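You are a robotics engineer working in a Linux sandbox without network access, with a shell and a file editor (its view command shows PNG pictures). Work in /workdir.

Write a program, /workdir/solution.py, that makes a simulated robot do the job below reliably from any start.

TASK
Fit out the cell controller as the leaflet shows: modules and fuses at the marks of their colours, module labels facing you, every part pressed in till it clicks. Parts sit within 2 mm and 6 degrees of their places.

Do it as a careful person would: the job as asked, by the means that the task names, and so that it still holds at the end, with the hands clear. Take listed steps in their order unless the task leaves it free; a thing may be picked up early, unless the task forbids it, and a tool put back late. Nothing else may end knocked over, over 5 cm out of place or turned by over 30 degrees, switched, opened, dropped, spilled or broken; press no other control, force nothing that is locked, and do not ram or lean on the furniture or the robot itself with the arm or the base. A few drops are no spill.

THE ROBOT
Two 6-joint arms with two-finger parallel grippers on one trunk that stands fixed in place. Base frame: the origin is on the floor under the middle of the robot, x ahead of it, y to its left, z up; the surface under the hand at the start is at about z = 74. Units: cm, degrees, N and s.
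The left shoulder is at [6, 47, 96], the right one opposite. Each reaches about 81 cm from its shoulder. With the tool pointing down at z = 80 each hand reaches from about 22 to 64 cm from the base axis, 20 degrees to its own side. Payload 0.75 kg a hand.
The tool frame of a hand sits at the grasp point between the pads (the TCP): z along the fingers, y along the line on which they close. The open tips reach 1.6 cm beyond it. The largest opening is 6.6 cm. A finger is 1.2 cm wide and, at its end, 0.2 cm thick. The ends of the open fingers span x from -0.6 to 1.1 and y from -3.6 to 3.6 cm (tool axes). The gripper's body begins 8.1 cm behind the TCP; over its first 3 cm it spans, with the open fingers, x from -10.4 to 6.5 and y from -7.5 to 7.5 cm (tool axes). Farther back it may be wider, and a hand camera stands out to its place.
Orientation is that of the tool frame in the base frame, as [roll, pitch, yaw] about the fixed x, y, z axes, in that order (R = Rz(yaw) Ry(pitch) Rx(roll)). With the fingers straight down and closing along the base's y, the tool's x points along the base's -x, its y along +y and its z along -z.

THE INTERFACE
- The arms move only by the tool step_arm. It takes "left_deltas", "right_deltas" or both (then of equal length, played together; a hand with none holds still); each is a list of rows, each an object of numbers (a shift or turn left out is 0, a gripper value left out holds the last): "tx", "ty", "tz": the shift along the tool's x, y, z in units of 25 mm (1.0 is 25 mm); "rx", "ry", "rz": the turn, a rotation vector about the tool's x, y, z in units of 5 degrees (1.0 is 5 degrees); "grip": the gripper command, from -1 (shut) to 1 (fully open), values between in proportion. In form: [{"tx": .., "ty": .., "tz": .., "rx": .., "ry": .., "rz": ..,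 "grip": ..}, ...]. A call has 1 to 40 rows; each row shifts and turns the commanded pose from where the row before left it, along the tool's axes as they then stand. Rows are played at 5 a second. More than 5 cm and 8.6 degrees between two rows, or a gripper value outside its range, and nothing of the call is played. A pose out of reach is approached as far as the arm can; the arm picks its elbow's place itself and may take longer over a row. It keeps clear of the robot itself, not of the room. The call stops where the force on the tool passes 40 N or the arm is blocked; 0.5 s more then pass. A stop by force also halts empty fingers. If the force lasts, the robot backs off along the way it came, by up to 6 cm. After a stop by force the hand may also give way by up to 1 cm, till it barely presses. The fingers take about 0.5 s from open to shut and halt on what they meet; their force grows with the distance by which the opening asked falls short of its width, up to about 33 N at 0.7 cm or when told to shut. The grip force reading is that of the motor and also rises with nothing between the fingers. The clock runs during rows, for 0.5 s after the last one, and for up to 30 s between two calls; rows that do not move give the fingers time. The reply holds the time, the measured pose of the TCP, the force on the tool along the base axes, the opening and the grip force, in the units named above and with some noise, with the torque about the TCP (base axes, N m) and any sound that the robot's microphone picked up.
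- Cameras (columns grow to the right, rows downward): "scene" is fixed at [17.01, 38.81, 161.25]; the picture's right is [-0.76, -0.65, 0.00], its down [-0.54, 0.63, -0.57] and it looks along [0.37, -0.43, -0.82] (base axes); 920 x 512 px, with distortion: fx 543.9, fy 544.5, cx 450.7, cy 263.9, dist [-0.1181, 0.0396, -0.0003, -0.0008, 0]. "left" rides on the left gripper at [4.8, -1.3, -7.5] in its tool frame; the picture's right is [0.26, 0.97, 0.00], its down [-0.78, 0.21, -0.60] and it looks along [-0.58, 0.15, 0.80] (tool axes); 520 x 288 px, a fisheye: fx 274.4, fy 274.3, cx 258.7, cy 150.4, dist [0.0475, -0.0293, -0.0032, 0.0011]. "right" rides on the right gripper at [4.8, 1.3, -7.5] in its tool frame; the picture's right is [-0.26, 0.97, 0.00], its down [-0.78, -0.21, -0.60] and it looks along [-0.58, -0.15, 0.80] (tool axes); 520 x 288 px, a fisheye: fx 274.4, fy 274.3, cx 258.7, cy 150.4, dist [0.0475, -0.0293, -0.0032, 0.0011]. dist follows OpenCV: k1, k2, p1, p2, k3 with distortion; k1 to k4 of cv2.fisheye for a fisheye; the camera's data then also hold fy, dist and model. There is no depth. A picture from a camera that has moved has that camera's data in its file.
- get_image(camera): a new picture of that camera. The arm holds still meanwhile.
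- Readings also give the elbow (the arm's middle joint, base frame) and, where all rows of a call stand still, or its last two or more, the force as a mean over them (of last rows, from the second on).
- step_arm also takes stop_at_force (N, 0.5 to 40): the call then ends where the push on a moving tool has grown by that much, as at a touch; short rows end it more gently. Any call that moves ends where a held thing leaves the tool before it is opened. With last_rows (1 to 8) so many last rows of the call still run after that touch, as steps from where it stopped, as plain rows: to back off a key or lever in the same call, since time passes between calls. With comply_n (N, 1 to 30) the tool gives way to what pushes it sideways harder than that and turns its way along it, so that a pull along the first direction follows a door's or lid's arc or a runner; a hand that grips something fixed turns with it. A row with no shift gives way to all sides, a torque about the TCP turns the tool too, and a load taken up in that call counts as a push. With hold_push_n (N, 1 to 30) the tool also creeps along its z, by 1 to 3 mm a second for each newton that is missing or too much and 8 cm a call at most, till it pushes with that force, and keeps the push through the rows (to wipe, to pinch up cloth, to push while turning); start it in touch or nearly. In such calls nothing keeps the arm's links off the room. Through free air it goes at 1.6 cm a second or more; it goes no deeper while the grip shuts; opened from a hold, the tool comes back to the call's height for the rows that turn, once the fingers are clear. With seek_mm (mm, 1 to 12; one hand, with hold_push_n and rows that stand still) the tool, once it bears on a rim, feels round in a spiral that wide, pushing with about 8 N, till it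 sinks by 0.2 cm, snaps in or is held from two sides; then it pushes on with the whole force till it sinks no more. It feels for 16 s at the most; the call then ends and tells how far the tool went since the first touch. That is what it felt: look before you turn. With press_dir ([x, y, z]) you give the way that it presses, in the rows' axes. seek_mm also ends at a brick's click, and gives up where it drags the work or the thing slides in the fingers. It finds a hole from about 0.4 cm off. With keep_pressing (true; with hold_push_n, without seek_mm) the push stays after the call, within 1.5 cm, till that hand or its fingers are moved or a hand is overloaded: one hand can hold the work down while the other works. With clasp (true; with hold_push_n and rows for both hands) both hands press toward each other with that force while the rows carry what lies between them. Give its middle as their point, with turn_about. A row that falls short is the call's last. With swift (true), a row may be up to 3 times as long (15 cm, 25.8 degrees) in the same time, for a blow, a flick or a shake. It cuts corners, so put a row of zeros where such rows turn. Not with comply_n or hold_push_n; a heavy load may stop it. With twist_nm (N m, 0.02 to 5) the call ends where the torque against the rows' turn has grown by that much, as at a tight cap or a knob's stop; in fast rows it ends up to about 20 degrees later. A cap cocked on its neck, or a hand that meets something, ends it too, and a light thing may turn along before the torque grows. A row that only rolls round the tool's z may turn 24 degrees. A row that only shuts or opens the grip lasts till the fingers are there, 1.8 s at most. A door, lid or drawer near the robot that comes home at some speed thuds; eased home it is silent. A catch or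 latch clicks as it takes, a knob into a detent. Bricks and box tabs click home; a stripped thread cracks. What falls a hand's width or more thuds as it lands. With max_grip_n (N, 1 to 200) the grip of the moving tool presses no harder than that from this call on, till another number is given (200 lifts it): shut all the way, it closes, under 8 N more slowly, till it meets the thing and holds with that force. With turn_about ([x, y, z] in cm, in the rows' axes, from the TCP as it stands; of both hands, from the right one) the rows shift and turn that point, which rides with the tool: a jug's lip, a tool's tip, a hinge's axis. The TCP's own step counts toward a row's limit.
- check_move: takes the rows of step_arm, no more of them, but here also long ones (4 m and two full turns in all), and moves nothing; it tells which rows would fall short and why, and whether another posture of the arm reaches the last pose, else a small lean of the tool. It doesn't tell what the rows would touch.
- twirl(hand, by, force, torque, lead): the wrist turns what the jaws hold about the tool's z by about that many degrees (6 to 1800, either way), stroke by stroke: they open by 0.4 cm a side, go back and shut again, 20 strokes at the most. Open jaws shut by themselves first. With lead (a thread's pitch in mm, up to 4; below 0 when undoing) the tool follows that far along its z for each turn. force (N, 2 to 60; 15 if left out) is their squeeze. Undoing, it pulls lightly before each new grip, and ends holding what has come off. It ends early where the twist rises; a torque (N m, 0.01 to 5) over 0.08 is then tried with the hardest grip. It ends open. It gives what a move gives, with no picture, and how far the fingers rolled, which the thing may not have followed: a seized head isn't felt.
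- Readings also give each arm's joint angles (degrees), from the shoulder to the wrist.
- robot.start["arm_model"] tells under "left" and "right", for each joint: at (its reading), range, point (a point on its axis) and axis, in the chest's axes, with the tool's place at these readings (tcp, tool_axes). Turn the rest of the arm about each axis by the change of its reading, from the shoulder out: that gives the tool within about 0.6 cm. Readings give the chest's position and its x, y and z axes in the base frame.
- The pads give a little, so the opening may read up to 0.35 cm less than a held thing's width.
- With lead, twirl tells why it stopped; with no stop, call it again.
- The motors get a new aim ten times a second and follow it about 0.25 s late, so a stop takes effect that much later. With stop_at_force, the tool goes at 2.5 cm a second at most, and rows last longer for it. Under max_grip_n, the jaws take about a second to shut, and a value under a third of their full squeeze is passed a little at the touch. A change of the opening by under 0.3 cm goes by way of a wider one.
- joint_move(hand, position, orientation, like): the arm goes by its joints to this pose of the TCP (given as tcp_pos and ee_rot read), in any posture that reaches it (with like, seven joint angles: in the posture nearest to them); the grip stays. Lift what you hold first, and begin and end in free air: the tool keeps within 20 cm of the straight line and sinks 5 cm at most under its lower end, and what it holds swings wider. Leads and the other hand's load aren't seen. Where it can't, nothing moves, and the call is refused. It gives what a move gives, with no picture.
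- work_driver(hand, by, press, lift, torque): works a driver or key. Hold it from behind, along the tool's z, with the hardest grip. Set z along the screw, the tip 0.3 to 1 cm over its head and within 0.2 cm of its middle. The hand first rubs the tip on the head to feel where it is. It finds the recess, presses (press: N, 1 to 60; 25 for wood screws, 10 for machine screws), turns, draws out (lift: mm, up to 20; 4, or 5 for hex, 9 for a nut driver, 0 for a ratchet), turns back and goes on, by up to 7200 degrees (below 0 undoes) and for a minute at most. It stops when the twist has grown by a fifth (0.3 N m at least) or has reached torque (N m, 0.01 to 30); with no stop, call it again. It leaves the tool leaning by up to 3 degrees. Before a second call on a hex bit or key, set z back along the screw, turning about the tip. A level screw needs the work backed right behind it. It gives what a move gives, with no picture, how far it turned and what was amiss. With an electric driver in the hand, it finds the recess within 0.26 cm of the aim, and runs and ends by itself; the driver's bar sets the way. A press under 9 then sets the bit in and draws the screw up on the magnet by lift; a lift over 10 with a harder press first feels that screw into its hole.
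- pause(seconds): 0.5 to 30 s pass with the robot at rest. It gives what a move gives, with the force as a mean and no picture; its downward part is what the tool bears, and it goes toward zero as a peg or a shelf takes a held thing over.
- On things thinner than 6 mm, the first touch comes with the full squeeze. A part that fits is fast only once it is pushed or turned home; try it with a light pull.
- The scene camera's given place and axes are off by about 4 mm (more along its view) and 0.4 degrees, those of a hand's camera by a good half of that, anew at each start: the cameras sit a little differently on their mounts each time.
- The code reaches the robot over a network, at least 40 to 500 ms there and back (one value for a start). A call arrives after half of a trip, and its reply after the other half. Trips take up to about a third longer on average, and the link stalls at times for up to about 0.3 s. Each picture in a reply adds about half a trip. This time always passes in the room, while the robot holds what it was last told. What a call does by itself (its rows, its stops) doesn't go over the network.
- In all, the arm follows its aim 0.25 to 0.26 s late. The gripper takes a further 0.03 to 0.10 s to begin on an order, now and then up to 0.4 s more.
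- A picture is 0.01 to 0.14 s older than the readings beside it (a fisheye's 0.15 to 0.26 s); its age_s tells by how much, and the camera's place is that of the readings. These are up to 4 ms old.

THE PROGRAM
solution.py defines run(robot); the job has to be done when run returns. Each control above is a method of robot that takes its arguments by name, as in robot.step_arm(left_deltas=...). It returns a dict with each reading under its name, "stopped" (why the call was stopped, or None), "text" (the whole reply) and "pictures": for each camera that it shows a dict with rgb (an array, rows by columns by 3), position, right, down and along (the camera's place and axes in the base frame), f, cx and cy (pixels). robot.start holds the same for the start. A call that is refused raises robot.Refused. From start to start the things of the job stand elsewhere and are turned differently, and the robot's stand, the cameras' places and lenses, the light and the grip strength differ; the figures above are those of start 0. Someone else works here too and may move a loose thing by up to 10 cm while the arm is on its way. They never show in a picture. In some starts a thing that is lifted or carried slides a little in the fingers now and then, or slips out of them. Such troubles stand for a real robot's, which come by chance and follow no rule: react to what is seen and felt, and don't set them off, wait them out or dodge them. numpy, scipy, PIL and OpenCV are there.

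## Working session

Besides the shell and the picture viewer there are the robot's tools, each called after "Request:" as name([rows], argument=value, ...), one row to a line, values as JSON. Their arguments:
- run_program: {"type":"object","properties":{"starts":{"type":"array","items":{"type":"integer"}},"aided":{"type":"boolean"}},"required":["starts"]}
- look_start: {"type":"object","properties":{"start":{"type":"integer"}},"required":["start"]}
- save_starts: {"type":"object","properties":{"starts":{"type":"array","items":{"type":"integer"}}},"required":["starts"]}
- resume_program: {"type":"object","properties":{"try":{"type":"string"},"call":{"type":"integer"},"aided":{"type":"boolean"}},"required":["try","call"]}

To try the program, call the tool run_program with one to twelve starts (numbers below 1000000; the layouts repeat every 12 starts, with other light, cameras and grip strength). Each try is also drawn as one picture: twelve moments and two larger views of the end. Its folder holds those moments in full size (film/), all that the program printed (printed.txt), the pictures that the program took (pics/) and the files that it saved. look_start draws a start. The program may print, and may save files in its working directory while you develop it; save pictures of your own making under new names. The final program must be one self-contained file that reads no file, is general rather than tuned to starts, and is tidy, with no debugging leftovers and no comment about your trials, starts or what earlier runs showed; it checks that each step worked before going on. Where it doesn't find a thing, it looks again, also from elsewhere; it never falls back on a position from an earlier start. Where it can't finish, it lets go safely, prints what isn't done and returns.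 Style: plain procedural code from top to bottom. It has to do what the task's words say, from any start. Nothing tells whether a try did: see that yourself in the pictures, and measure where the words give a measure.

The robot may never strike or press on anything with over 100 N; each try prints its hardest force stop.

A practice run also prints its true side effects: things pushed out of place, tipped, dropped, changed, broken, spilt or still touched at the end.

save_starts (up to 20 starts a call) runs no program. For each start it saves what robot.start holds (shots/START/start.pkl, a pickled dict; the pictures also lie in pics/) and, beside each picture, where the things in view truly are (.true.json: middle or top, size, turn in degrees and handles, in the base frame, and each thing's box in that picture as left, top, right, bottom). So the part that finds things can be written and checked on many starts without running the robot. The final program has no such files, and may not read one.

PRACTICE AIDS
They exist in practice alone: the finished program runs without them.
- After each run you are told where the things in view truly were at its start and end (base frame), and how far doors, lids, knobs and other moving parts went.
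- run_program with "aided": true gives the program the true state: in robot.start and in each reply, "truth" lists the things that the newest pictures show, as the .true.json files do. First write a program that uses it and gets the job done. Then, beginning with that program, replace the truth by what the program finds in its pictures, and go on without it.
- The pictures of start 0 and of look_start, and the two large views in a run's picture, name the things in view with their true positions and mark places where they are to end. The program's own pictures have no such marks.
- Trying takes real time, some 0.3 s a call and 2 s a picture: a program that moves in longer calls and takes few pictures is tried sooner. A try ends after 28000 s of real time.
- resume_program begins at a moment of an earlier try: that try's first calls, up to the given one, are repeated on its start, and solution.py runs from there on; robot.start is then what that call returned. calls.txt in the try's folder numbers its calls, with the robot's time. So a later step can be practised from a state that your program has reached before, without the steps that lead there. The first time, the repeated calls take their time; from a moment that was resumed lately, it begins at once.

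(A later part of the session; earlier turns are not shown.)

```bash
cd /workdir; cat src/d_kin.py src/e_motion.py
```

```text
# ---------------------------------------------------------------- arm kinematics

JOINTS = [0, 1, 3, 4, 5, 6]
STIFFNESS = np.array([120, 330, 280, 45, 85, 20])       # N m for a radian
LEARNING = np.array([0.6, 0.7, 0.35, 0.35, 0.35, 0.35])
SAG = np.array([0, 1.5, 0.65, 0, 0, 0]) * DEG            # how far the joints rest beyond their aim
PLAY = np.array([0.35, 0.9, 0.25, 0.15, 0.15, 0.25]) * DEG  # how far they trail it either way


def make_arm(robot, side):
    """The state of one arm. Joint angles are signed as on the right arm."""
    model, start = robot.start['arm_model'][side], robot.start
    points = np.array(model['point'], float)
    upper = points[3] - points[1]
    sign = 1 if side == 'right' else -1
    signs = np.array([sign, 1, 1, sign, 1, sign])
    limits = np.sort(np.array(model['range'])[JOINTS] * signs[:, None]) * DEG
    axes = [[-sign * .256, .9667, 0], [-.776, -sign * .2055, -.5965], [-.5766, -sign * .1528, .8026]]
    arm = dict(side=side, sign=sign, low=limits[:, 0], high=limits[:, 1],
               shoulder=points[1] + start['chest position'], upper=np.linalg.norm(upper),
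               bend=np.arctan2(np.hypot(*upper[:2]), upper[2]) - model['at'][1] * DEG,
               fore=np.linalg.norm(points[5] - points[3]), hand=np.linalg.norm(model['tcp'] - points[5]),
               mount=pose([4.765, sign * 1.26, -7.5], Rotation.from_matrix(np.transpose(axes)).as_matrix()),
               offset=np.zeros(6), mount_error=np.zeros(6), heading=np.ones(6), sag=SAG, play=PLAY, held=None, grip=1.0,
               read=np.array(start[side + '_joint angles'])[JOINTS] * signs * DEG, signs=signs)
    arm['bias'] = (camera_pose(start['pictures'][side]) @ inverse(arm['mount']))[:3, 3] - start[side + '_tcp_pos']
    take_reading(arm, start)
    arm['command'] = arm['read'].copy()
    return arm


def chain(arm, q):
    """The tool's pose, and each joint's axis and a point on it, for one or many joint vectors."""
    q = np.moveaxis(q, -1, 0)
    waist = turn(Z, q[0])
    elbow = arm['shoulder'] + arm['upper'] * (waist @ turn(Y, q[1] + arm['bend']))[..., 2]
    fore = waist @ turn(Y, q[1] + q[2])
    wrist = elbow + arm['fore'] * fore[..., 2]
    hand = fore @ turn(Z, q[3]) @ turn(Y, q[4])
    shoulder = arm['shoulder'] + 0 * wrist
    axes = np.stack([Z + 0 * wrist, waist[..., 1], waist[..., 1], fore[..., 2], hand[..., 1], hand[..., 2]], -2)
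    pivots = np.stack([shoulder, shoulder, elbow, wrist, wrist, wrist], -2)
    return pose(wrist + arm['hand'] * hand[..., 2], hand @ turn(Z, q[5])), axes, pivots


def forward(arm, q):
    return chain(arm, q)[0]


def jacobian(arm, q, point):
    _, axes, pivots = chain(arm, q)
    return np.vstack([np.cross(axes, point - pivots).T, axes.T])


def solve_joints(arm, T, near=None):
    """Joint vectors for one or many tool poses, with the wrist bent the way that `near` has it."""
    to_wrist = T[..., :3, 3] - arm['hand'] * T[..., :3, 2] - arm['shoulder']
    x, y, z = np.moveaxis(to_wrist, -1, 0)
    a, b = arm['upper'], arm['fore']
    elbow = np.arccos(np.clip((x * x + y * y + z * z - a * a - b * b) / (2 * a * b), -1, 1))
    waist = np.arctan2(y, x)
    lift = np.arctan2(np.hypot(x, y), z) - np.arctan2(b * np.sin(elbow), a + b * np.cos(elbow))
    rest = np.swapaxes(turn(Z, waist) @ turn(Y, lift + elbow), -1, -2) @ T[..., :3, :3]
    way = 1 if near is None or near[4] >= 0 else -1
    roll = np.arctan2(way * rest[..., 1, 2], way * rest[..., 0, 2])
    pitch = way * np.arccos(np.clip(rest[..., 2, 2], -1, 1))
    spin = np.arctan2(way * rest[..., 2, 1], -way * rest[..., 2, 0])
    q = np.stack([waist, lift - arm['bend'], elbow + arm['bend'], roll, pitch, spin], -1)
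    return q if near is None else near + wrapped(q - near)


def take_reading(arm, reply):
    side = arm['side']
    rotation = Rotation.from_euler('xyz', reply[side + '_ee_rot'], degrees=True).as_matrix()
    arm['read'] = solve_joints(arm, pose(reply[side + '_tcp_pos'] + arm['bias'], rotation), arm['read'])
    arm['opening'] = reply[side + '_opening']
    arm['force'] = np.array(reply[side + '_wrist_force'], float)


def joints_of(arm):
    """Where the joints truly are: the readings plus the offsets that the calibration found."""
    return arm['read'] + arm['offset']


def tool_of(arm):
    return forward(arm, joints_of(arm))


def mount_of(arm):
    return arm['mount'] @ pose(arm['mount_error'][:3], turn(arm['mount_error'][3:], 1.0))


def leaning(pitch, heading=0.0, camera_on_top=True):
    """The tool's axes with the fingers leaning from straight down toward `heading`, closing level."""
    roll = turn(Z, np.pi if camera_on_top else 0.0)
    return turn(Z, heading) @ turn(Y, np.pi - pitch) @ roll


def joint_room(arm, q):
    """How far joint vectors stay inside the joints' ranges and short of a straight elbow or wrist.

    The shoulder counts as having more room, since it sags beyond its aim.
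    """
    read = q - arm['offset']
    return np.minimum(np.minimum(read - arm['low'], arm['high'] + 2 * SAG - read).min(-1),
                      np.minimum(read[..., 2] - arm['bend'] - 6 * DEG, read[..., 4] - 8 * DEG))


def joints_for(arm, T):
    q = solve_joints(arm, T)
    return wrapped(q - arm['offset']) + arm['offset']


# ---------------------------------------------------------------- keeping clear of things

def grid_points(*axes):
    return np.stack(np.meshgrid(*axes, indexing='ij'), -1).reshape(-1, len(axes))


def finger_points():
    rows = []
    for z in (1.55, 1.1, 0.7, 0.3, -0.1, -0.5, -0.9, -1.4, -2, -2.8, -3.6):
        t = (1.6 - z) / 5.2
        rows.append(grid_points(np.linspace(-0.4 - 1.2 * t, 1.05 + 1.3 * t, 4), [0.4 * t, 0.25 + 2.3 * t], [z]))
    return np.vstack(rows + [grid_points([-2.8, -1, 1, 2.8], [0.5, 2.5], [-4.8, -6, -7.5])])


FINGER = [np.array([(0.13, 0, 1.4), (0.91, 0, 1.45), (-0.23, 0.1, 1.0), (0.93, 0.37, 1.1), (-2.84, 0.98, -6.8),
                    (2.33, 0.4, -3.9), (-1.37, 2, -3.3), (2.13, 2.42, -4.3)]),
          np.array([(2 + 0.88 * np.cos(a), y, -5.25 + 0.88 * np.sin(a))
                    for a in np.arange(10) * np.pi / 5 for y in (0.52, 2.44)]),
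          grid_points([-1.5, 2.3], [0.52, 2.44], [-8.1, -6])]
FINGER_POINTS = finger_points()
BODY_POINTS = np.vstack([grid_points([-2, 2], np.linspace(-7, 7, 9), [-8.6, -10.6]),
                         grid_points([3.5, 6], [-2.5, 0, 2.5], [-7.5, -10.6]),
                         [(x, y, z) for x, z in ((-4, -11), (-6, -10.8), (-7.8, -10.4), (-9.5, -10), (-10.3, -11.6),
                                                 (-8, -13.5)) for y in (-2, -0.7, 0.7, 2)]])
BODY_RADIUS, LINK_RADIUS = 0.6, 4.5


def box_points(kind, spacing=0.6):
    """Points on a part's surface, in its own frame."""
    size = np.array(SIZE[kind])
    points = grid_points(*(np.linspace(-0.5, 0.5, int(s / spacing) + 2) for s in size))
    return (points[abs(points).max(1) > 0.49] + [0, 0, 0.5]) * size


def zone(place, box):
    return dict(kind='plate', pose=place, solids=np.array([box]))


def distance_to(things, points):
    """Each point's distance from the nearest of the things; negative inside one."""
    nearest = np.full(points.shape[:-1], np.inf)
    for thing in things:
        local = apply(inverse(thing['pose']), points)
        for solid in thing.get('solids', SHAPES[thing['kind']]['solids']):
            out = np.maximum(solid[:3] - local, local - solid[3:])
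            nearest = np.minimum(nearest, np.linalg.norm(np.maximum(out, 0), axis=-1) + np.minimum(out.max(-1), 0))
    return nearest


def clearance(cell, arm, q, opening, ignore=(), load=None):
    """The least gap between the arm (and a load in its fingers) and the room, over joint vectors."""
    tool, _, pivots = chain(arm, np.atleast_2d(q))
    fingers = np.vstack([(FINGER_POINTS + [0, opening / 2, 0]) * [1, side, 1] for side in (-1, 1)])
    groups = [(apply(tool, fingers), 0.0), (apply(tool, BODY_POINTS), BODY_RADIUS),
              (apply(tool, np.outer([-14, -17, -20], Z)), LINK_RADIUS),
              (pivots[:, 2:3] + (pivots[:, 3:4] - pivots[:, 2:3]) * np.linspace(0, 1, 6)[:, None], LINK_RADIUS)]
    if load is not None:
        groups.append((apply(tool @ load['in_hand'], box_points(load['kind'], 1.5)), 0.0))
    points = np.concatenate([p for p, _ in groups], 1)
    radius = np.concatenate([np.full(p.shape[1], r) for p, r in groups])
    things = [t for t in (*cell['things'], *cell['zones'].values()) if not any(t is other for other in (*ignore, load))]
    return (np.minimum(distance_to(things, points), points[..., 2] - cell['table']) - radius).min()


# ---------------------------------------------------------------- moving

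def listen(cell, reply):
    """Counts the snaps of parts that click in and the pops of parts that come unlatched."""
    for line in reply['text'].splitlines():
        if line.startswith('heard'):
            sounds = re.findall('snap|pop', line)
            cell['sounds'] += sounds
            cell['latched'] += sounds.count('snap') - sounds.count('pop')
    return reply


def play(cell, arm, commands):
    """Sends joint commands as rows. Raises an error when the arm is stopped or loses its load."""
    commands = np.clip(commands, arm['low'] + 0.4 * DEG, arm['high'] - 0.4 * DEG)
    poses = forward(arm, np.array([arm['command'], *commands]))
    rows = []
    for before, after in zip(poses, poses[1:]):
        step = inverse(before) @ after
        values = np.r_[step[:3, 3] / 2.5, rotvec(step[:3, :3]) / (5 * DEG), arm['grip']]
        rows.append(dict(zip(('tx', 'ty', 'tz', 'rx', 'ry', 'rz', 'grip'), values.tolist())))
    for first in range(0, len(rows), 40):
        reply = cell['robot'].step_arm(**{arm['side'] + '_deltas': rows[first:first + 40]})
        arm['command'] = arm['read'] = np.array(commands[:first + 40][-1])
        take_reading(arm, listen(cell, reply))
        if reply['stopped'] or 'commanded pose is now' in reply['text']:
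            arm['command'] = arm['read'].copy()
            raise RuntimeError('the %s arm was stopped: %s' % (arm['side'], reply['stopped']))


def glide(cell, arm, path, pace=3.5, learn=True):
    """Follows joint waypoints, at `pace` cm a row at the most, starting and ending gently.

    Each joint is aimed beyond its place by the lead that it needs against gravity and friction.
    These leads are learnt from moves that end in free air.
    """
    path = np.vstack([joints_of(arm), reachable(arm, np.array(path))])
    commands = [arm['command']]
    for before, after in zip(path, path[1:]):
        arm['heading'] = np.where(abs(after - before) > 0.05 * DEG, np.sign(after - before), arm['heading'])
        lead = arm['play'] * arm['heading'] - arm['sag'] - arm['offset']
        commands += list(np.linspace(before, after, 2 + int(abs(after - before).max() / (3 * DEG))) + lead)
    poses = forward(arm, np.array(commands))
    shift = np.linalg.norm(np.diff(poses[:, :3, 3], axis=0), axis=1)
    swing = np.linalg.norm(rotvec(poses[1:, :3, :3] @ np.swapaxes(poses[:-1, :3, :3], 1, 2)), axis=1)
    joint = abs(np.diff(commands, axis=0)).max(1)
    way = np.r_[0, np.cumsum(np.max([shift / pace, np.maximum(swing, 0.8 * joint) / min(8 * DEG, 4 * DEG * pace)], 0))]
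    count = int(way[-1]) + (4 if pace > 1 else 2)
    speed = np.minimum(np.minimum(np.arange(1, count + 1), np.arange(count, 0, -1)) / (3 if pace > 1 else 1), 1)
    stations = np.cumsum(speed) / speed.sum() * way[-1]
    commands = np.array([np.interp(stations, way, column) for column in np.transpose(commands)]).T
    play(cell, arm, commands)
    if learn:
        arm['sag'] = arm['sag'] + LEARNING * np.clip(joints_of(arm) - path[-1], -1.5 * DEG, 1.5 * DEG)
        if np.linalg.norm(difference(tool_of(arm), forward(arm, path[-1]))[:3]) > (3.2 if pace > 1 else 1.9):
            raise RuntimeError('the %s arm met something on its way' % arm['side'])


def reachable(arm, q):
    """Joint vectors drawn back inside the joints' ranges and from a straight elbow."""
    short = np.maximum(arm['offset'][2] + arm['bend'] + 10 * DEG - q[..., 2], 0)
    q = q + np.multiply.outer(short, [0, -0.5, 1, 0, 0, 0])
    return np.clip(q, arm['low'] + arm['offset'] + 2 * DEG, arm['high'] + arm['offset'] - 0.5 * DEG)


def straight(arm, start, goal, spacing=1.0):
    """Joint waypoints that take the tool in a straight line from the joints `start` to a pose."""
    here = forward(arm, start)
    twist = difference(goal, here)
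    count = 1 + int(max(np.linalg.norm(twist[:3]) / spacing, np.linalg.norm(twist[3:]) / (4 * DEG)))
    poses = np.array([nudged(here, twist * (i + 1) / count, here[:3, 3]) for i in range(count)])
    return solve_joints(arm, poses, start)


def travel(cell, arm, goal):
    """Goes to the joints `goal` over everything that is known: up, across and down."""
    start, goal, load = joints_of(arm), reachable(arm, goal), arm['held']
    ends = [forward(arm, q) for q in (start, goal)]
    opening = max(arm['opening'], 3.3 * (arm['grip'] + 1))
    for height in cell['table'] + np.arange(2, 40, 1.5):
        up, down = (reachable(arm, straight(arm, q, shifted(T, max(0, height - T[2, 3]) * Z), 2.0))
                    for q, T in zip((start, goal), ends))
        across = np.linspace(up[-1], down[-1], 3 + int(abs(up[-1] - down[-1]).max() / (4 * DEG)))
        if clearance(cell, arm, across[1:-1], opening, load=load) > 2.0:
            return glide(cell, arm, np.vstack([up, across, down[::-1], goal]))
    raise RuntimeError('no free way for the %s arm' % arm['side'])


def settle(cell, arm, goal, sideways, upright, tries=3):
    """Goes straight to a tool pose, and again until the tool is within these distances of it."""
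    for _ in range(tries):
        miss = difference(goal, tool_of(arm))
        if np.hypot(*miss[:2]) < sideways and abs(miss[2]) < upright:
            return
        glide(cell, arm, straight(arm, joints_of(arm), goal), 1.0)


def set_opening(cell, arm, opening, rows=3):
    arm['grip'] = float(np.clip(opening / 3.3 - 1, -1, 1))
    play(cell, arm, [arm['command']] * rows)


def anchor(cell, arm):
    """Gives the arm an aim that is known exactly: the place where it stands, a little higher."""
    q = arm['read'] - SAG - 2 * PLAY * [0, 1, 0, 0, 0, 0]
    T = forward(arm, q)
    angles = Rotation.from_matrix(T[:3, :3]).as_euler('xyz', degrees=True)
    reply = cell['robot'].joint_move(hand=arm['side'], position=T[:3, 3].tolist(), orientation=angles.tolist(),
                                     like=np.insert(q * arm['signs'] / DEG, 2, 0).tolist())
    arm['command'] = q
    take_reading(arm, listen(cell, reply))


def park(cell, arm):
    """Draws the arm back to its own side, keeping the roll of the hand."""
    goal = np.array([-arm['sign'] * 5, -10, 105, 0, 70, 0]) * DEG
    goal[5] = np.clip(joints_of(arm)[5], -150 * DEG, 150 * DEG)
    if cell['out'] is arm:
        travel(cell, arm, goal)
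        cell['out'] = None


def bring_out(cell, arm):
    """Only one arm at a time is over the work."""
    if cell['out'] is not None and cell['out'] is not arm:
        park(cell, cell['out'])
    cell['out'] = arm


# ---------------------------------------------------------------- looking

def look(cell, arm=None):
    """A view from an arm's camera, or from the scene camera."""
    name = arm['side'] if arm else 'scene'
    picture = listen(cell, cell['robot'].get_image(camera=name))['pictures'][name]
    if arm is None:
        return make_view(picture, camera_pose(picture), cell['table'])
    told = camera_pose(picture) @ inverse(arm['mount'])
    arm['bias'] += 0.2 * np.clip(told[:3, 3] - forward(arm, arm['read'])[:3, 3], -0.03, 0.03)
    arm['read'] = solve_joints(arm, told, arm['read'])
    tool = tool_of(arm)
    return make_view(picture, tool @ mount_of(arm), cell['table'], tool, arm['opening'])


def viewpoint(arm, target, distance, rotation):
    """The tool pose that shows a point just above the fingertips in the picture."""
    camera = pose(rotation=rotation) @ arm['mount']
    return pose(target - distance * camera[:3, :3] @ unit(np.array([0, -0.15, 1])) - camera[:3, 3], rotation)


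def can_stand_at(cell, arm, q, gap=2.0):
    return joint_room(arm, q) > 6 * DEG and clearance(cell, arm, q, 6.6, load=arm['held']) > gap


def look_at(cell, arm, target, distance, grip=1.0):
    """Brings the camera over a point and looks. Gives None where the arm cannot get there."""
    for pitch in (35, 45, 25, 55):
        for heading in (0, 20, -20, 40, -40, 60):
            q = joints_for(arm, viewpoint(arm, target, distance, leaning(pitch * DEG, -arm['sign'] * heading * DEG)))
            if can_stand_at(cell, arm, q) and q[5] * arm['sign'] < 0:
                bring_out(cell, arm)
                arm['grip'] = grip
                travel(cell, arm, q)
                return look(cell, arm)
    return None


def from_above(view, image, height, scale):
    """An image of a view, laid out on a level plane: rows along x, columns along y."""
    xs, ys = (np.arange(low, high, 1 / scale) for low, high in BENCH)
    points = np.stack(np.broadcast_arrays(xs[:, None], ys, view['table'] + height), -1)
    return read_pixels(image, project(view, points)), points


# ---------------------------------------------------------------- the backplane and the calibration

BENCH, BENCH_HEIGHT = ((20, 77), (-62, 37)), 74.0


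def find_plate(view):
    """The backplane's rough pose, from a match of its top view."""
    scale, half = 2, 34
    picture, points = from_above(view, view['image'], 1.5, scale)
    shape, best = SHAPES['plate'], (0.0, None)
    cells = (grid_points(*[np.arange(-half, half + 1)] * 2) / scale) @ np.eye(2, 3)
    for yaw in np.arange(-40, 41, 4) * DEG:
        local = cells @ turn(Z, yaw)
        inside = ((local[:, None, :2] >= shape['low'][:, :2]) & (local[:, None, :2] < shape['high'][:, :2])).all(2)
        top = (inside * shape['high'][:, 2]).argmax(1)
        pattern = np.where(inside.any(1)[:, None], shape['colour'][top], PAINT['mat']).astype('f4')
        score = cv2.matchTemplate(picture, pattern.reshape(2 * half + 1, -1, 3), cv2.TM_CCOEFF_NORMED)
        row, column = np.unravel_index(score.argmax(), score.shape)
        if score.max() > best[0]:
            best = score.max(), pose(points[row + half, column + half] - 1.5 * Z, turn(Z, yaw))
    plate = dict(kind='plate', pose=best[1])
    about = plate['pose'][:3, 3]
    move = search_edges(view, [plate], [], Z, about, np.arange(-4, 5, 2) * DEG, (X, Y), 1.5)[1]
    fit = fit_edges(view, [plate], [], about, [2, 2, 2, 3 * DEG, 3 * DEG, 5 * DEG], (6, 4, 3, 2), move)
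    found = fit['move'] @ plate['pose']
    if fit['share'] > 0.5 and fit['count'] > 100:
        return pose([*found[:2, 3], view['table']], turn(Z, yaw_of(found)))
    return None


def sight_plate(cell, arm, view):
    """Measures the camera's pose against the backplane and adds it to the calibration."""
    plate, camera = cell['plate'], view['camera']
    others = [t for t in cell['things'] if t is not plate]
    known = sum(s['arm'] is arm for s in cell['sightings'])
    about = plate['pose'][:3, 3]
    reach = np.linalg.norm(about - camera[:3, 3]) * (0.18 if known < 2 else 0.07)
    rolls = np.arange(-6, 7, 3) * DEG if known < 2 else [0.0]
    move = search_edges(view, [plate], others, camera[:3, 2], about, rolls, camera[:3, :2].T, reach, 25)[1]
    fit = fit_edges(view, [plate], others, about, [3, 3, 3] + [6 * DEG] * 3, (10, 7, 5, 3, 2, 2), move)
    if fit['share'] < 0.55 or fit['count'] < 250:
        return False
    lever = np.eye(6)
    lever[:3, 3:] = np.cross(np.eye(3), camera[:3, 3] - about).T
    covariance = 2 * lever @ fit['covariance'] @ lever.T + np.diag(np.square([0.03] * 3 + [0.07 * DEG] * 3))
    cell['sightings'].append(dict(arm=arm, read=arm['read'].copy(), weight=np.linalg.inv(covariance),
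                                  camera=inverse(fit['move'] @ plate['pose']) @ camera))
    adjust_calibration(cell)
    return True


def adjust_calibration(cell):
    """The joint offsets, camera mounts and backplane pose that explain all sightings best."""
    arms, plate = cell['arms'], cell['plate']
    spread = np.r_[np.array([1, 1, 1, 3, 3, 3]) * DEG, [0.25] * 3, [0.25 * DEG] * 3]
    prior = 1 / np.r_[spread, spread, 3, 3, 1, 3 * DEG] ** 2
    for _ in range(4):
        state = np.r_[[v for arm in arms for v in (*arm['offset'], *arm['mount_error'])], 0, 0, 0, 0]
        normal, pull = np.diag(prior), -prior * state
        for sighting in cell['sightings']:
            arm = sighting['arm']
            q = sighting['read'] + arm['offset']
            expected, seen = forward(arm, q) @ mount_of(arm), plate['pose'] @ sighting['camera']
            J, first = np.zeros((6, 28)), 0 if arm is arms[0] else 12
            J[:, first:first + 6] = jacobian(arm, q, expected[:3, 3])
            J[:, first + 6:first + 12] = np.kron(np.eye(2), expected[:3, :3])
            J[:3, 24:27], J[:, 27] = -np.eye(3), -np.r_[np.cross(Z, seen[:3, 3] - plate['pose'][:3, 3]), Z]
            error = difference(seen, expected)
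            sighting['misfit'] = error @ sighting['weight'] @ error
            weighted = J.T @ sighting['weight'] / (1 + sighting['misfit'] / 40 * sighting.get('settled', 0))
            normal, pull = normal + weighted @ J, pull + weighted @ error
            sighting['settled'] = 1
        step = np.linalg.solve(normal, pull)
        for arm, part in zip(arms, step[:24].reshape(2, 2, 6)):
            arm['offset'], arm['mount_error'] = arm['offset'] + part[0], arm['mount_error'] + part[1]
        plate['pose'] = nudged(plate['pose'], np.r_[step[24:27], 0, 0, step[27]], plate['pose'][:3, 3])
    cell['table'] = plate['pose'][2, 3]


def calibrate(cell, arm):
    """Looks at the backplane from many sides, to learn how the arm's readings are off."""
    bring_out(cell, arm)
    for pitch, heading, on_top, distance, aside in (
            (0, 20, False, 34, 0), (10, 50, False, 28, 3), (-5, -10, False, 30, -4), (35, 0, True, 30, 0),
            (20, -20, True, 26, -5), (50, 15, True, 27, 0), (45, -25, True, 24, -3), (60, 0, True, 24, 2),
            (45, 0, True, 21, 4), (30, 0, True, 21, -3)):
        rotation = leaning(pitch * DEG, arm['sign'] * heading * DEG, on_top)
        for nearer in (0, 3, 6, 9):
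            target = apply(cell['plate']['pose'], np.array([-nearer, arm['sign'] * (aside - nearer), 1.0]))
            q = joints_for(arm, viewpoint(arm, target, distance, rotation))
            if can_stand_at(cell, arm, q) and forward(arm, q)[2, 3] > cell['table'] + 11:
                travel(cell, arm, q)
                sight_plate(cell, arm, look(cell, arm))
                break
    if sum(s['arm'] is arm and s['misfit'] < 60 for s in cell['sightings']) < 4:
        raise RuntimeError('the %s arm could not be calibrated' % arm['side'])


def fence_leaflet(cell):
    """The leaflet leans back from a line somewhere behind the backplane and the parts in front of it."""
    plate = cell['plate']['pose']
    places = [apply(inverse(plate), thing['pose'][:3, 3]) for thing in cell['things'] if thing.get('quality', 0) > 0.7]
    foot = max([11.5] + [x + 3 for x, y, _ in places if -29 < y < 21 and x < 17])
    cell['zones']['leaflet'] = zone(plate @ pose(foot * X, turn(Y, 20 * DEG)), [0, -29, -20, 30, 16, 32])


def make_cell(robot):
    """All that is known of the work: the arms, the things seen so far, and zones to keep out of."""
    zones = dict(stand=zone(np.eye(4), [-30, -35, 0, 19.5, 35, BENCH_HEIGHT + 10]),
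                 unseen=zone(np.eye(4), [25, -90, 0, 90, 90, BENCH_HEIGHT + 7]))
    return dict(robot=robot, table=BENCH_HEIGHT, things=[], zones=zones, sightings=[], out=None,
                sounds=[], latched=0, jobs=job_list(), arms=[make_arm(robot, side) for side in ('left', 'right')])


def open_cell(cell):
    """Parks both arms and finds the backplane."""
    for arm in cell['arms']:
        anchor(cell, arm)
        cell['out'] = arm
        park(cell, arm)
    found = find_plate(look(cell))
    for arm in cell['arms']:
        for x, y in ((50, 0), (45, -15 * arm['sign'])):
            view = look_at(cell, arm, np.array([x, y, cell['table']]), 36) if found is None else None
            found = find_plate(view) if view else found
    if found is None:
        raise RuntimeError('the backplane was not found')
    cell['plate'] = dict(kind='plate', pose=found)
    cell['things'].append(cell['plate'])
    fence_leaflet(cell)
```

```bash
cd /workdir; cat src/f_find.py src/g_plan.py
```

```text
# ---------------------------------------------------------------- finding the parts

HUES = dict(mat=[(88, 125, 98), (100, 136, 108)], neutral=[(128, 140, 130), (134, 138, 122)],
            blue=[(54, 97, 150)], yellow=[(195, 180, 45)], orange=[(205, 125, 50)], red=[(165, 45, 38)],
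            purple=[(130, 75, 160)], green=[(55, 128, 60), (82, 138, 86)])
HUE_OF = dict(power='neutral', network='blue', input='neutral', drive='neutral', safety='yellow', plug='green',
              relay='orange', red='red', blue='blue', fibre='purple', holder='neutral')
GREYS = dict(drive=(0, 125), holder=(0, 125), power=(100, 400), input=(100, 400))
PALE = ('power', 'input')


def hue_table():
    """For every colour, in 64 steps a channel, the hue that it is nearest to in shade or gloss."""
    def features(rgb):
        return (rgb - rgb.mean(-1, keepdims=True)) / (rgb.max(-1, keepdims=True) + 25)
    colours = features(grid_points(*[np.arange(2, 256, 4.0)] * 3)).astype('f4')
    nearest = []
    for name, paints in HUES.items():
        glosses = (0,) if name in ('mat', 'green') else (0, 25)
        samples = [np.multiply(p, shade) + gloss for p in paints for shade in (0.45, 1.0) for gloss in glosses]
        nearest.append(np.min([((colours - features(s)) ** 2).sum(1) for s in samples], 0))
    return np.argmin(nearest, 0).astype(np.uint8).reshape(64, 64, 64)


HUE_TABLE = hue_table()


def hue_map(view, hue):
    """1 where a picture shows a hue. A plug's row of buttons counts as part of its green."""
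    if 'hues' not in view:
        view['hues'] = HUE_TABLE[tuple(np.moveaxis(np.clip(view['image'] / 4, 0, 63).astype(int), -1, 0))]
    shown = (view['hues'] == list(HUES).index(hue)).astype('f4')
    if hue == 'green':
        shown = cv2.morphologyEx(shown, cv2.MORPH_CLOSE, np.ones((9, 9)))
    return shown * view['open']


def resting_poses(kind, fallen):
    """How a part stands on a level surface, or the ways that it can lie there, about its middle."""
    size = np.array(SIZE[kind])
    ways = [np.eye(3)]
    if fallen:
        ways = [turn(X, np.pi / 2), turn(Y, np.pi / 2), turn(X, np.pi)]
        ways += [turn(Y, -np.pi / 2)] * (kind in MODULES)
    return [pose(abs(R[2] @ size) / 2 * Z, R) @ pose(-size[2] / 2 * Z) for R in ways]


def middle_of(part):
    return apply(part['pose'], SIZE[part['kind']][2] / 2 * Z)


def shown_colours(view, part, others, points):
    """The pixels of points on a part, the colours expected there, and whether they are on the part and in view."""
    points = apply(part['pose'], points)
    pixels = project(view, points)
    _, colour, owner = cast_rays(view, unit(points - view['camera'][:3, 3]), [part] + others)
    return pixels, colour * (owner == 0)[:, None], read_pixels(view['open'], pixels) > 0.99


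def painted(colours, paint):
    return unit(colours) @ unit(np.array(PAINT[paint], float)) > 0.99999


def paint_check(view, part, others):
    """The share of a part's paint that shows its hue, the brightness of its upper faces, and their share in view.

    The sides of grey parts mirror the mat, so only their upper faces count.
    """
    kind, centre = part['kind'], SIZE[part['kind']][2] * 0.6 * Z
    points = (box_points(kind, 0.45) - centre) * 0.85 + centre
    if kind == 'fibre':
        points = grid_points([-0.45, 0.45], np.linspace(-0.5, 0.5, 5), [4.75, 4.95])
    pixels, colours, in_view = shown_colours(view, part, others, points)
    light = painted(colours, kind) * colours[:, 1] / PAINT[kind][1]
    upper = light > max(0.1, light.max() - 0.1)
    counted = in_view & (upper if kind in GREYS else light > 0)
    if counted.sum() < 8 or not in_view[upper].any():
        return 0.0, 0.0, 0.0
    brightness = read_pixels(view['image'], pixels[upper & in_view])[:, 1] / light[upper & in_view]
    return (read_pixels(hue_map(view, HUE_OF[kind]), pixels[counted]).mean(), np.median(brightness),
            in_view[upper].mean())


def lamps_of(view, part, others):
    """1 if the three lamps at a module's front end show, -1 if they should and do not, and 0 if that is unsure."""
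    strip = grid_points([-2.4, -2.26], np.linspace(-0.8, 0.8, 5), [6.07])
    pixels, colours, in_view = shown_colours(view, part, others, strip)
    on_lamp = np.arange(10) % 5 % 2 == 0
    lit, seen = on_lamp & in_view & painted(colours, 'led'), read_pixels(view['image'], pixels)
    if lit.sum() < 2 or part['pose'][:3, 2] @ unit(view['camera'][:3, 3] - middle_of(part)) < 0.4:
        return 0
    if np.median(greenness(seen[lit])) < min(1.15, greenness(np.array(PAINT[part['kind']])) + 0.3):
        return -1
    return int(np.median(seen[lit, 1]) > np.median(seen[~on_lamp, 1]) + 20)


def refit(view, part, others, shift=0.5, twist=8 * DEG, reaches=(5, 3, 2), lean=0.2 * DEG):
    """A part that rests on the bench, fitted anew, with 'quality' from 0 to 1 for how well it shows."""
    fit = fit_edges(view, [part], others, middle_of(part), [shift, shift, 0.1, lean, lean, twist], reaches)
    part = dict(part, pose=fit['move'] @ part['pose'], count=fit['count'], quality=0.0)
    share, part['brightness'], _ = paint_check(view, part, others)
    part['lamps'] = lamps_of(view, part, others) if part['kind'] in MODULES else 1
    low, high = GREYS.get(part['kind'], (0, 999))
    least_count, full_share = (8, 0.9) if part['kind'] == 'fibre' else (14, 0.6)
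    if fit['count'] >= least_count and low <= part['brightness'] < high and part['lamps'] >= 0:
        part['quality'] = fit['share'] * min(1, share / full_share) * (1 - 0.1 * fit['scatter'])
    return part


def spots_of(view, kind, height, others):
    """Places where the picture shows a patch of a part's hue that no known thing explains."""
    scale, shown = 4, hue_map(view, HUE_OF[kind])
    if kind in GREYS:
        low, high = GREYS[kind]
        shown *= (view['image'][..., 1] > 0.45 * low) & (view['image'][..., 1] < high)
    for thing in others:
        for solid in SHAPES[thing['kind']]['solids'] if 'merit' not in thing else ():
            corners = project(view, apply(thing['pose'], grid_points(*np.linspace(solid[:3], solid[3:], 5).T)))
            cv2.fillConvexPoly(shown, cv2.convexHull(np.rint(corners).astype(np.int32)), 0)
    patch, points = from_above(view, shown, height, scale)
    window = int(0.9 * min(SIZE[kind][:2]) * scale) | 1
    near = cv2.GaussianBlur(cv2.blur(patch, (window, window)), (0, 0), window / 3)
    strong = (near > (0.2 if kind == 'fibre' else 0.4)) & (cv2.blur(patch, (14 * scale + 1,) * 2) < 0.45)
    strong &= np.linalg.norm((points - view['camera'][:3, 3])[..., :2], axis=-1) < 1.3 * (
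        view['camera'][2, 3] - view['table'])
    spots, points = [], points[strong][np.argsort(-near[strong])]
    while len(points):
        spots.append(points[0])
        points = points[np.linalg.norm(points - points[0], axis=1) > min(SIZE[kind][:2])]
    return spots


def find_parts(view, kind, others, fallen=False, near=None, radius=12):
    """All parts of a kind that a view shows, the clearest first, apart from the known `others`."""
    found, holders = [], [thing for thing in others if thing['kind'] == 'holder']
    for rest in resting_poses(kind, fallen):
        top = apply(rest, box_points(kind))[:, 2].max()
        for spot in spots_of(view, kind, top if kind == 'fibre' else 0.8 * top, others):
            sure = [part for part in found if part['quality'] > 0.8]
            if near is not None and np.linalg.norm((spot - near)[:2]) > radius:
                continue
            if distance_to(sure, spot) < 0.8 or distance_to(others, spot - 0.3 * top * Z) < -0.2:
                continue
            part = dict(kind=kind, pose=shifted(rest, [*spot[:2], view['table']]))
            reach = 2.8 if kind == 'fibre' and fallen else 0.32 * max(SIZE[kind][:2]) + 0.2
            quarters = np.arange(-45, 315 if fallen or kind in MODULES else 135, 10).reshape(-1, 9) * DEG
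            for holder in holders if kind == 'fibre' and not fallen else ():
                if distance_to([holder], part['pose'][:3, 3] + Z) < 0.3:
                    part['pose'], quarters = shifted(part['pose'], HOLDER_FLOOR * Z), [[yaw_of(holder['pose'])]]
            for angles in quarters:
                score, move = search_edges(view, [part], others, Z, middle_of(part), angles, (X, Y), reach)
                if score > 0.2:
                    found.append(refit(view, moved([part], move)[0], others))
    kept = []
    for part in sorted(found, key=lambda p: -p['quality'] - 0.2 * p['lamps']):
        if part['quality'] > (0.55 if part['lamps'] else 0.7) and distance_to(kept, middle_of(part)) > 0.3:
            if part['pose'][0, 0] < 0 and not fallen and kind not in MODULES:
                part['pose'] = part['pose'] @ pose(rotation=turn(Z, np.pi))
            kept.append(part)
    return kept


def forget(cell, thing):
    cell['things'] = [other for other in cell['things'] if other is not thing]


def loose_parts(cell, kind=None):
    return [thing for thing in cell['things'] if 'merit' in thing and kind in (None, thing['kind'])]


def note_parts(cell, view, kinds, fallen=False, near=None, radius=12):
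    """Brings what is known of the loose things up to date with a view. Gives those that it shows."""
    for thing in loose_parts(cell):
        share, _, in_view = paint_check(view, thing, [other for other in cell['things'] if other is not thing])
        close = np.linalg.norm(middle_of(thing) - view['camera'][:3, 3]) < 35
        if close and in_view > 0.8 and share < (0.01 if thing['kind'] == 'fibre' else 0.15):
            forget(cell, thing)
    shown = []
    for kind in kinds:
        others = [t for t in cell['things'] if 'merit' not in t or any(t is s for s in shown)
                  or t['kind'] == 'holder' != kind]
        if kind == 'holder':
            caps = spots_of(view, 'fibre', SIZE['fibre'][2], others)
            parts = [part for cap in caps[:2] for part in find_parts(view, kind, others, near=cap, radius=4)
                     if distance_to([part], cap - 3.5 * Z) < 0][:1]
        else:
            parts = find_parts(view, kind, others, fallen, near, radius)
        for part in parts:
            part['merit'] = part['quality'] ** 2 * np.sqrt(part['count']) * (0.5 + 0.5 * part['lamps'])
            rivals = [t for t in loose_parts(cell) if {t['kind'], kind} != {'holder', 'fibre'}
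                      and min(distance_to([t], middle_of(part)), distance_to([part], middle_of(t))) < 0.4]
            twins = [t for t in rivals if t['kind'] == kind or {t['kind'], kind} == set(PALE)]
            part['shades'] = twins[0]['shades'] if twins else []
            part['shades'].append(part['brightness'])
            if all(part['merit'] > t['merit'] for t in rivals):
                for rival in rivals:
                    forget(cell, rival)
                cell['things'].append(part)
                shown.append(part)
    name_pale_modules(cell)
    return shown


def name_pale_modules(cell):
    """The grey and the white module differ in brightness alone, which is surest in comparison."""
    pale = sorted((t for t in loose_parts(cell) if t['kind'] in PALE), key=lambda t: np.median(t['shades']))
    missing = [kind for kind in PALE if not any(t['kind'] == kind and 'merit' not in t for t in cell['things'])]
    for rank, thing in enumerate(pale):
        thing['kind'] = missing[rank] if len(pale) == len(missing) else PALE[int(np.median(thing['shades']) > 180)]


def survey_spots(cell, arm, shift=0.0):
    """Points to look at that cover an arm's half of the bench."""
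    middle = cell['plate']['pose'][1, 3]
    return [np.array([x + shift, middle - arm['sign'] * (aside - shift), cell['table'] + 2])
            for x, aside in ((38, 5), (38, 20), (40, 35), (48, 26), (47, 12), (57, 19), (57, 35), (66, 27), (66, 12))]


def survey(cell, arm, kinds):
    """Looks over an arm's half of the bench."""
    for spot in survey_spots(cell, arm):
        view = look_at(cell, arm, spot, 30)
        if view:
            note_parts(cell, view, kinds)


# ---------------------------------------------------------------- planning grasps

TIP = np.array([0.3, 0, 1.0])       # the middle of the fingertips' touch, in the tool frame
GRIP_POINTS = dict({name: [(0, 0, 4.8), (0, 0, 5.4), (-1.6, 0, 5.0), (1.3, 0, 5.0)] for name in MODULES},
                   plug=[(0, 0, 1.95)], relay=[(0, 0, 2.6), (0, 0, 3.4)], red=[(0, 0, 1.95)],
                   blue=[(0, 0, 1.95)], fibre=[(0, 0, 4.3)])
STAGING_COST = 6.0


def grasps_of(kind):
    """Tool poses in a part's frame, the width that each one grips, its cost, and whether it suits inserting."""
    poses, widths, costs, inserts = [], [], [], []
    for number, point in enumerate(GRIP_POINTS[kind]):
        for across, on_top in np.ndindex(2, 2):
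            for angle in range(-180, 180, 5):
                insert = 10 <= (angle if on_top else -angle) <= 70 and (on_top or across)
                if (insert or angle % 15 == 0) and not (across and point[0]):
                    rotation = leaning(angle * DEG, across * np.pi / 2, on_top)
                    poses.append(pose(point - rotation @ TIP, rotation))
                    widths.append(SIZE[kind][1 - across])
                    costs.append(min(number, 1) + 1.0 * bool(point[0]) + across * (1.0 + 2.0 * (kind in MODULES)))
                    inserts.append(insert)
    return np.array(poses), np.array(widths), np.array(costs), np.array(inserts, bool)


def posture_costs(cell, arm, tools):
    """What speaks against holding the tool at each of many poses; infinite where it cannot be done."""
    costs = np.full(len(tools), np.inf)
    i = np.flatnonzero(tools[:, 2, 2] < -0.17)
    hand = np.vstack([FINGER_POINTS[:8], BODY_POINTS[-24:]])
    lowest = tools[i, 2, :3] @ hand.T + tools[i, 2, 3:] - np.r_[[0.0] * 8, [BODY_RADIUS] * 24]
    i = i[lowest.min(1) > cell['table'] + 0.05]
    if len(i):
        q = joints_for(arm, tools[i])
        read = (q - arm['offset']) / DEG
        cost = (np.maximum(40 - read[:, 2], 0) / 8) ** 2 + (np.maximum(30 - read[:, 4], 0) / 12) ** 2
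        cost += (np.maximum(read[:, 1] - 61, 0) / 3) ** 2 + (np.maximum(abs(read[:, 5]) - 160, 0) / 8) ** 2
        cost += (np.arccos(np.minimum(-tools[i, 2, 2], 1)) / (50 * DEG)) ** 2
        cost += 1.0 * (tools[i, 2, 0] < -0.1) + 0.7 * (read[:, 5] * arm['sign'] > 60)
        costs[i] = np.where(joint_room(arm, q) > 4 * DEG, cost, np.inf)
    return costs


def widest_gap(cell, arm, tool, width, ignore):
    """How far the fingers can stand off a part on each side while they come down on it; 0 if not at all."""
    q = joints_for(arm, tool)
    way = np.vstack([q, straight(arm, q, shifted(tool, 6 * Z), 1.0)])
    for gap in np.minimum((1.0, 0.7, 0.45, 0.3), (6.6 - width) / 2):
        if clearance(cell, arm, way, width + 2 * gap, ignore) > (0.2 if gap > 0.4 else 0.1):
            return gap
    return 0.0


def within_reach(cell, part):
    """Whether an arm can take a part with room to spare."""
    grasps, widths, _, _ = grasps_of(part['kind'])
    tools = part['pose'] @ grasps
    return any(widest_gap(cell, arm, tools[i], widths[i], [part]) > 0.5
               for arm in cell['arms'] for i in np.flatnonzero(posture_costs(cell, arm, tools) < 8))


def staging_poses(cell, part, fallen):
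    """Free places on the bench, in front of the backplane and near the part, to set it down for a new grip."""
    plate, kind = cell['plate']['pose'], part['kind']
    spots = apply(plate, grid_points(np.arange(-21, -10, 2.0), np.arange(-9, 16, 3.0), [0.0]))
    spots = np.vstack([spots, apply(plate, grid_points(np.arange(-18, 7, 6.0), [-28, -20, 20, 27], [0.0]))])
    others = [thing for thing in cell['things'] if thing is not part]
    room = distance_to(others, spots + 0.3 * Z) - np.hypot(*SIZE[kind][:2]) / 2
    keep = np.argsort(-np.minimum(room, 3.5), kind='stable')[:max(1, (room > 0.8).sum())]
    poses = [pose(spots[i], turn(Z, yaw * DEG)) for i in keep[:40] for yaw in (-45, -30, -15, 0, 15, 30)]
    costs = [0.4 * max(0, 3.5 - room[i]) for i in keep[:40] for _ in range(6)]
    roomy = [i for i in keep if room[i] > 3][::4][:5] if fallen or abs(yaw_of(part['pose'])) > 60 * DEG else []
    for rest in resting_poses(kind, False) + resting_poses(kind, True)[:2] * bool(fallen):
        poses += [pose(spots[i], turn(Z, yaw * DEG)) @ rest for i in roomy for yaw in range(0, 360, 30)]
    return np.array(poses), np.r_[costs, np.ones(len(poses) - len(costs))]


def plan_move(cell, part, seat, direct=True):
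    """The cheapest first leg of a part's way to its seat, which may lead over the bench for a new grip.

    Gives the arm, the grasp, its width, the fingers' gaps at both ends, the pose where the leg ends,
    whether that is the seat, and the cost of the whole way; or None.
    """
    grasps, widths, grasp_costs, inserts = grasps_of(part['kind'])
    stages, stage_costs = staging_poses(cell, part, lean_of(part['pose']) > 30 * DEG)
    places = np.array([part['pose'], shifted(seat, max(0, DEPTHS[part['kind']] - 1.1) * Z), *stages])
    tools = places[:, None] @ grasps
    costs = np.stack([posture_costs(cell, arm, tools.reshape(-1, 4, 4)).reshape(tools.shape[:2])
                      for arm in cell['arms']], 1) + grasp_costs / 2
    entries = [entry_pose(arm, part['kind'], seat, 1, 0, 0.3) @ grasps for arm in cell['arms']]
    for side, arm in enumerate(cell['arms']):
        tilted = posture_costs(cell, arm, entries[side])
        costs[1, side] += np.where(inserts & np.isfinite(tilted), 0, np.inf)
    costs = costs.reshape(len(places), -1)
    usable = np.flatnonzero(np.isfinite(costs).any(0))
    costs, gaps = costs[:, usable], {}
    for _ in range(1500):
        onward, routes = costs[1], []
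        for _ in range(4):
            leaving = costs[2:] + onward
            through = costs[2:] + (leaving.min(1) + stage_costs + STAGING_COST)[:, None]
            routes.append((costs[0] + onward + (0 if routes or direct else np.inf), leaving, through))
            onward = through.min(0)
            if routes[-1][0].min() < (len(routes) + 0.5) * STAGING_COST:
                break
        legs = int(np.argmin([route[0].min() for route in routes]))
        total, grasp = routes[legs][0].min(), routes[legs][0].argmin()
        if not np.isfinite(total):
            return None
        stops = [(0, grasp)]
        for _, leaving, through in routes[:legs][::-1]:
            stage = through[:, grasp].argmin()
            stops.append((stage + 2, grasp))
            grasp = leaving[stage].argmin()
            stops.append((stage + 2, grasp))
        stops.append((1, grasp))
        settled = True
        for place, column in stops:
            if (place, column) not in gaps:
                side, g = divmod(usable[column], len(grasps))
                arm = cell['arms'][side]
                gap = widest_gap(cell, arm, tools[place, g], widths[g], [part])
                if place == 1 and clearance(cell, arm, joints_for(arm, entries[side][g]), widths[g], [part]) < 0.2:
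                    gap = 0.0
                gaps[place, column] = gap
                wanted = 0.45 if place == 1 else min(1.0, (6.6 - widths[g]) / 2)
                costs[place, column] += (60 if place == 1 else 8) * max(0, wanted - gap) ** 2 if gap else np.inf
                settled &= gap >= wanted
        if settled:
            side, g = divmod(usable[stops[0][1]], len(grasps))
            return dict(arm=cell['arms'][side], grasp=grasps[g], width=widths[g], gaps=(gaps[stops[0]], gaps[stops[1]]),
                        goal=places[stops[1][0]], final=legs == 0, cost=total)
    return None


def job_list():
    """The parts in the leaflet's order, each with its seat on the backplane and the module that it sits in."""
    top = RIM - FOOT + SIZE['power'][2]
    bays = dict(zip(MODULES, BAY_Y))
    jobs = [(name, name + ' module', (BAY_X, y, RIM), None) for name, y in bays.items()]
    jobs += [('fibre', name + ' transceiver', (BAY_X + x, bays['network'], top), 'network')
             for name, x in zip(('rear', 'front'), CAGE_X)]
    jobs += [('plug', 'plug of the %s module' % name, (BAY_X + SLOT_X, y, top), name)
             for name, y in bays.items() if name != 'network']
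    jobs += [('relay', 'relay %d' % (i + 1), (ROW_X, y, RIM), None) for i, y in enumerate(RELAY_Y)]
    jobs += [(name, name + ' fuse', (ROW_X, y, RIM), None) for name, y in FUSE_Y.items()]
    return [dict(kind=kind, name=name, seat=pose(rim - DEPTHS[kind] * Z), host=host, part=None, doubt=0.0)
            for kind, name, rim, host in jobs]
```

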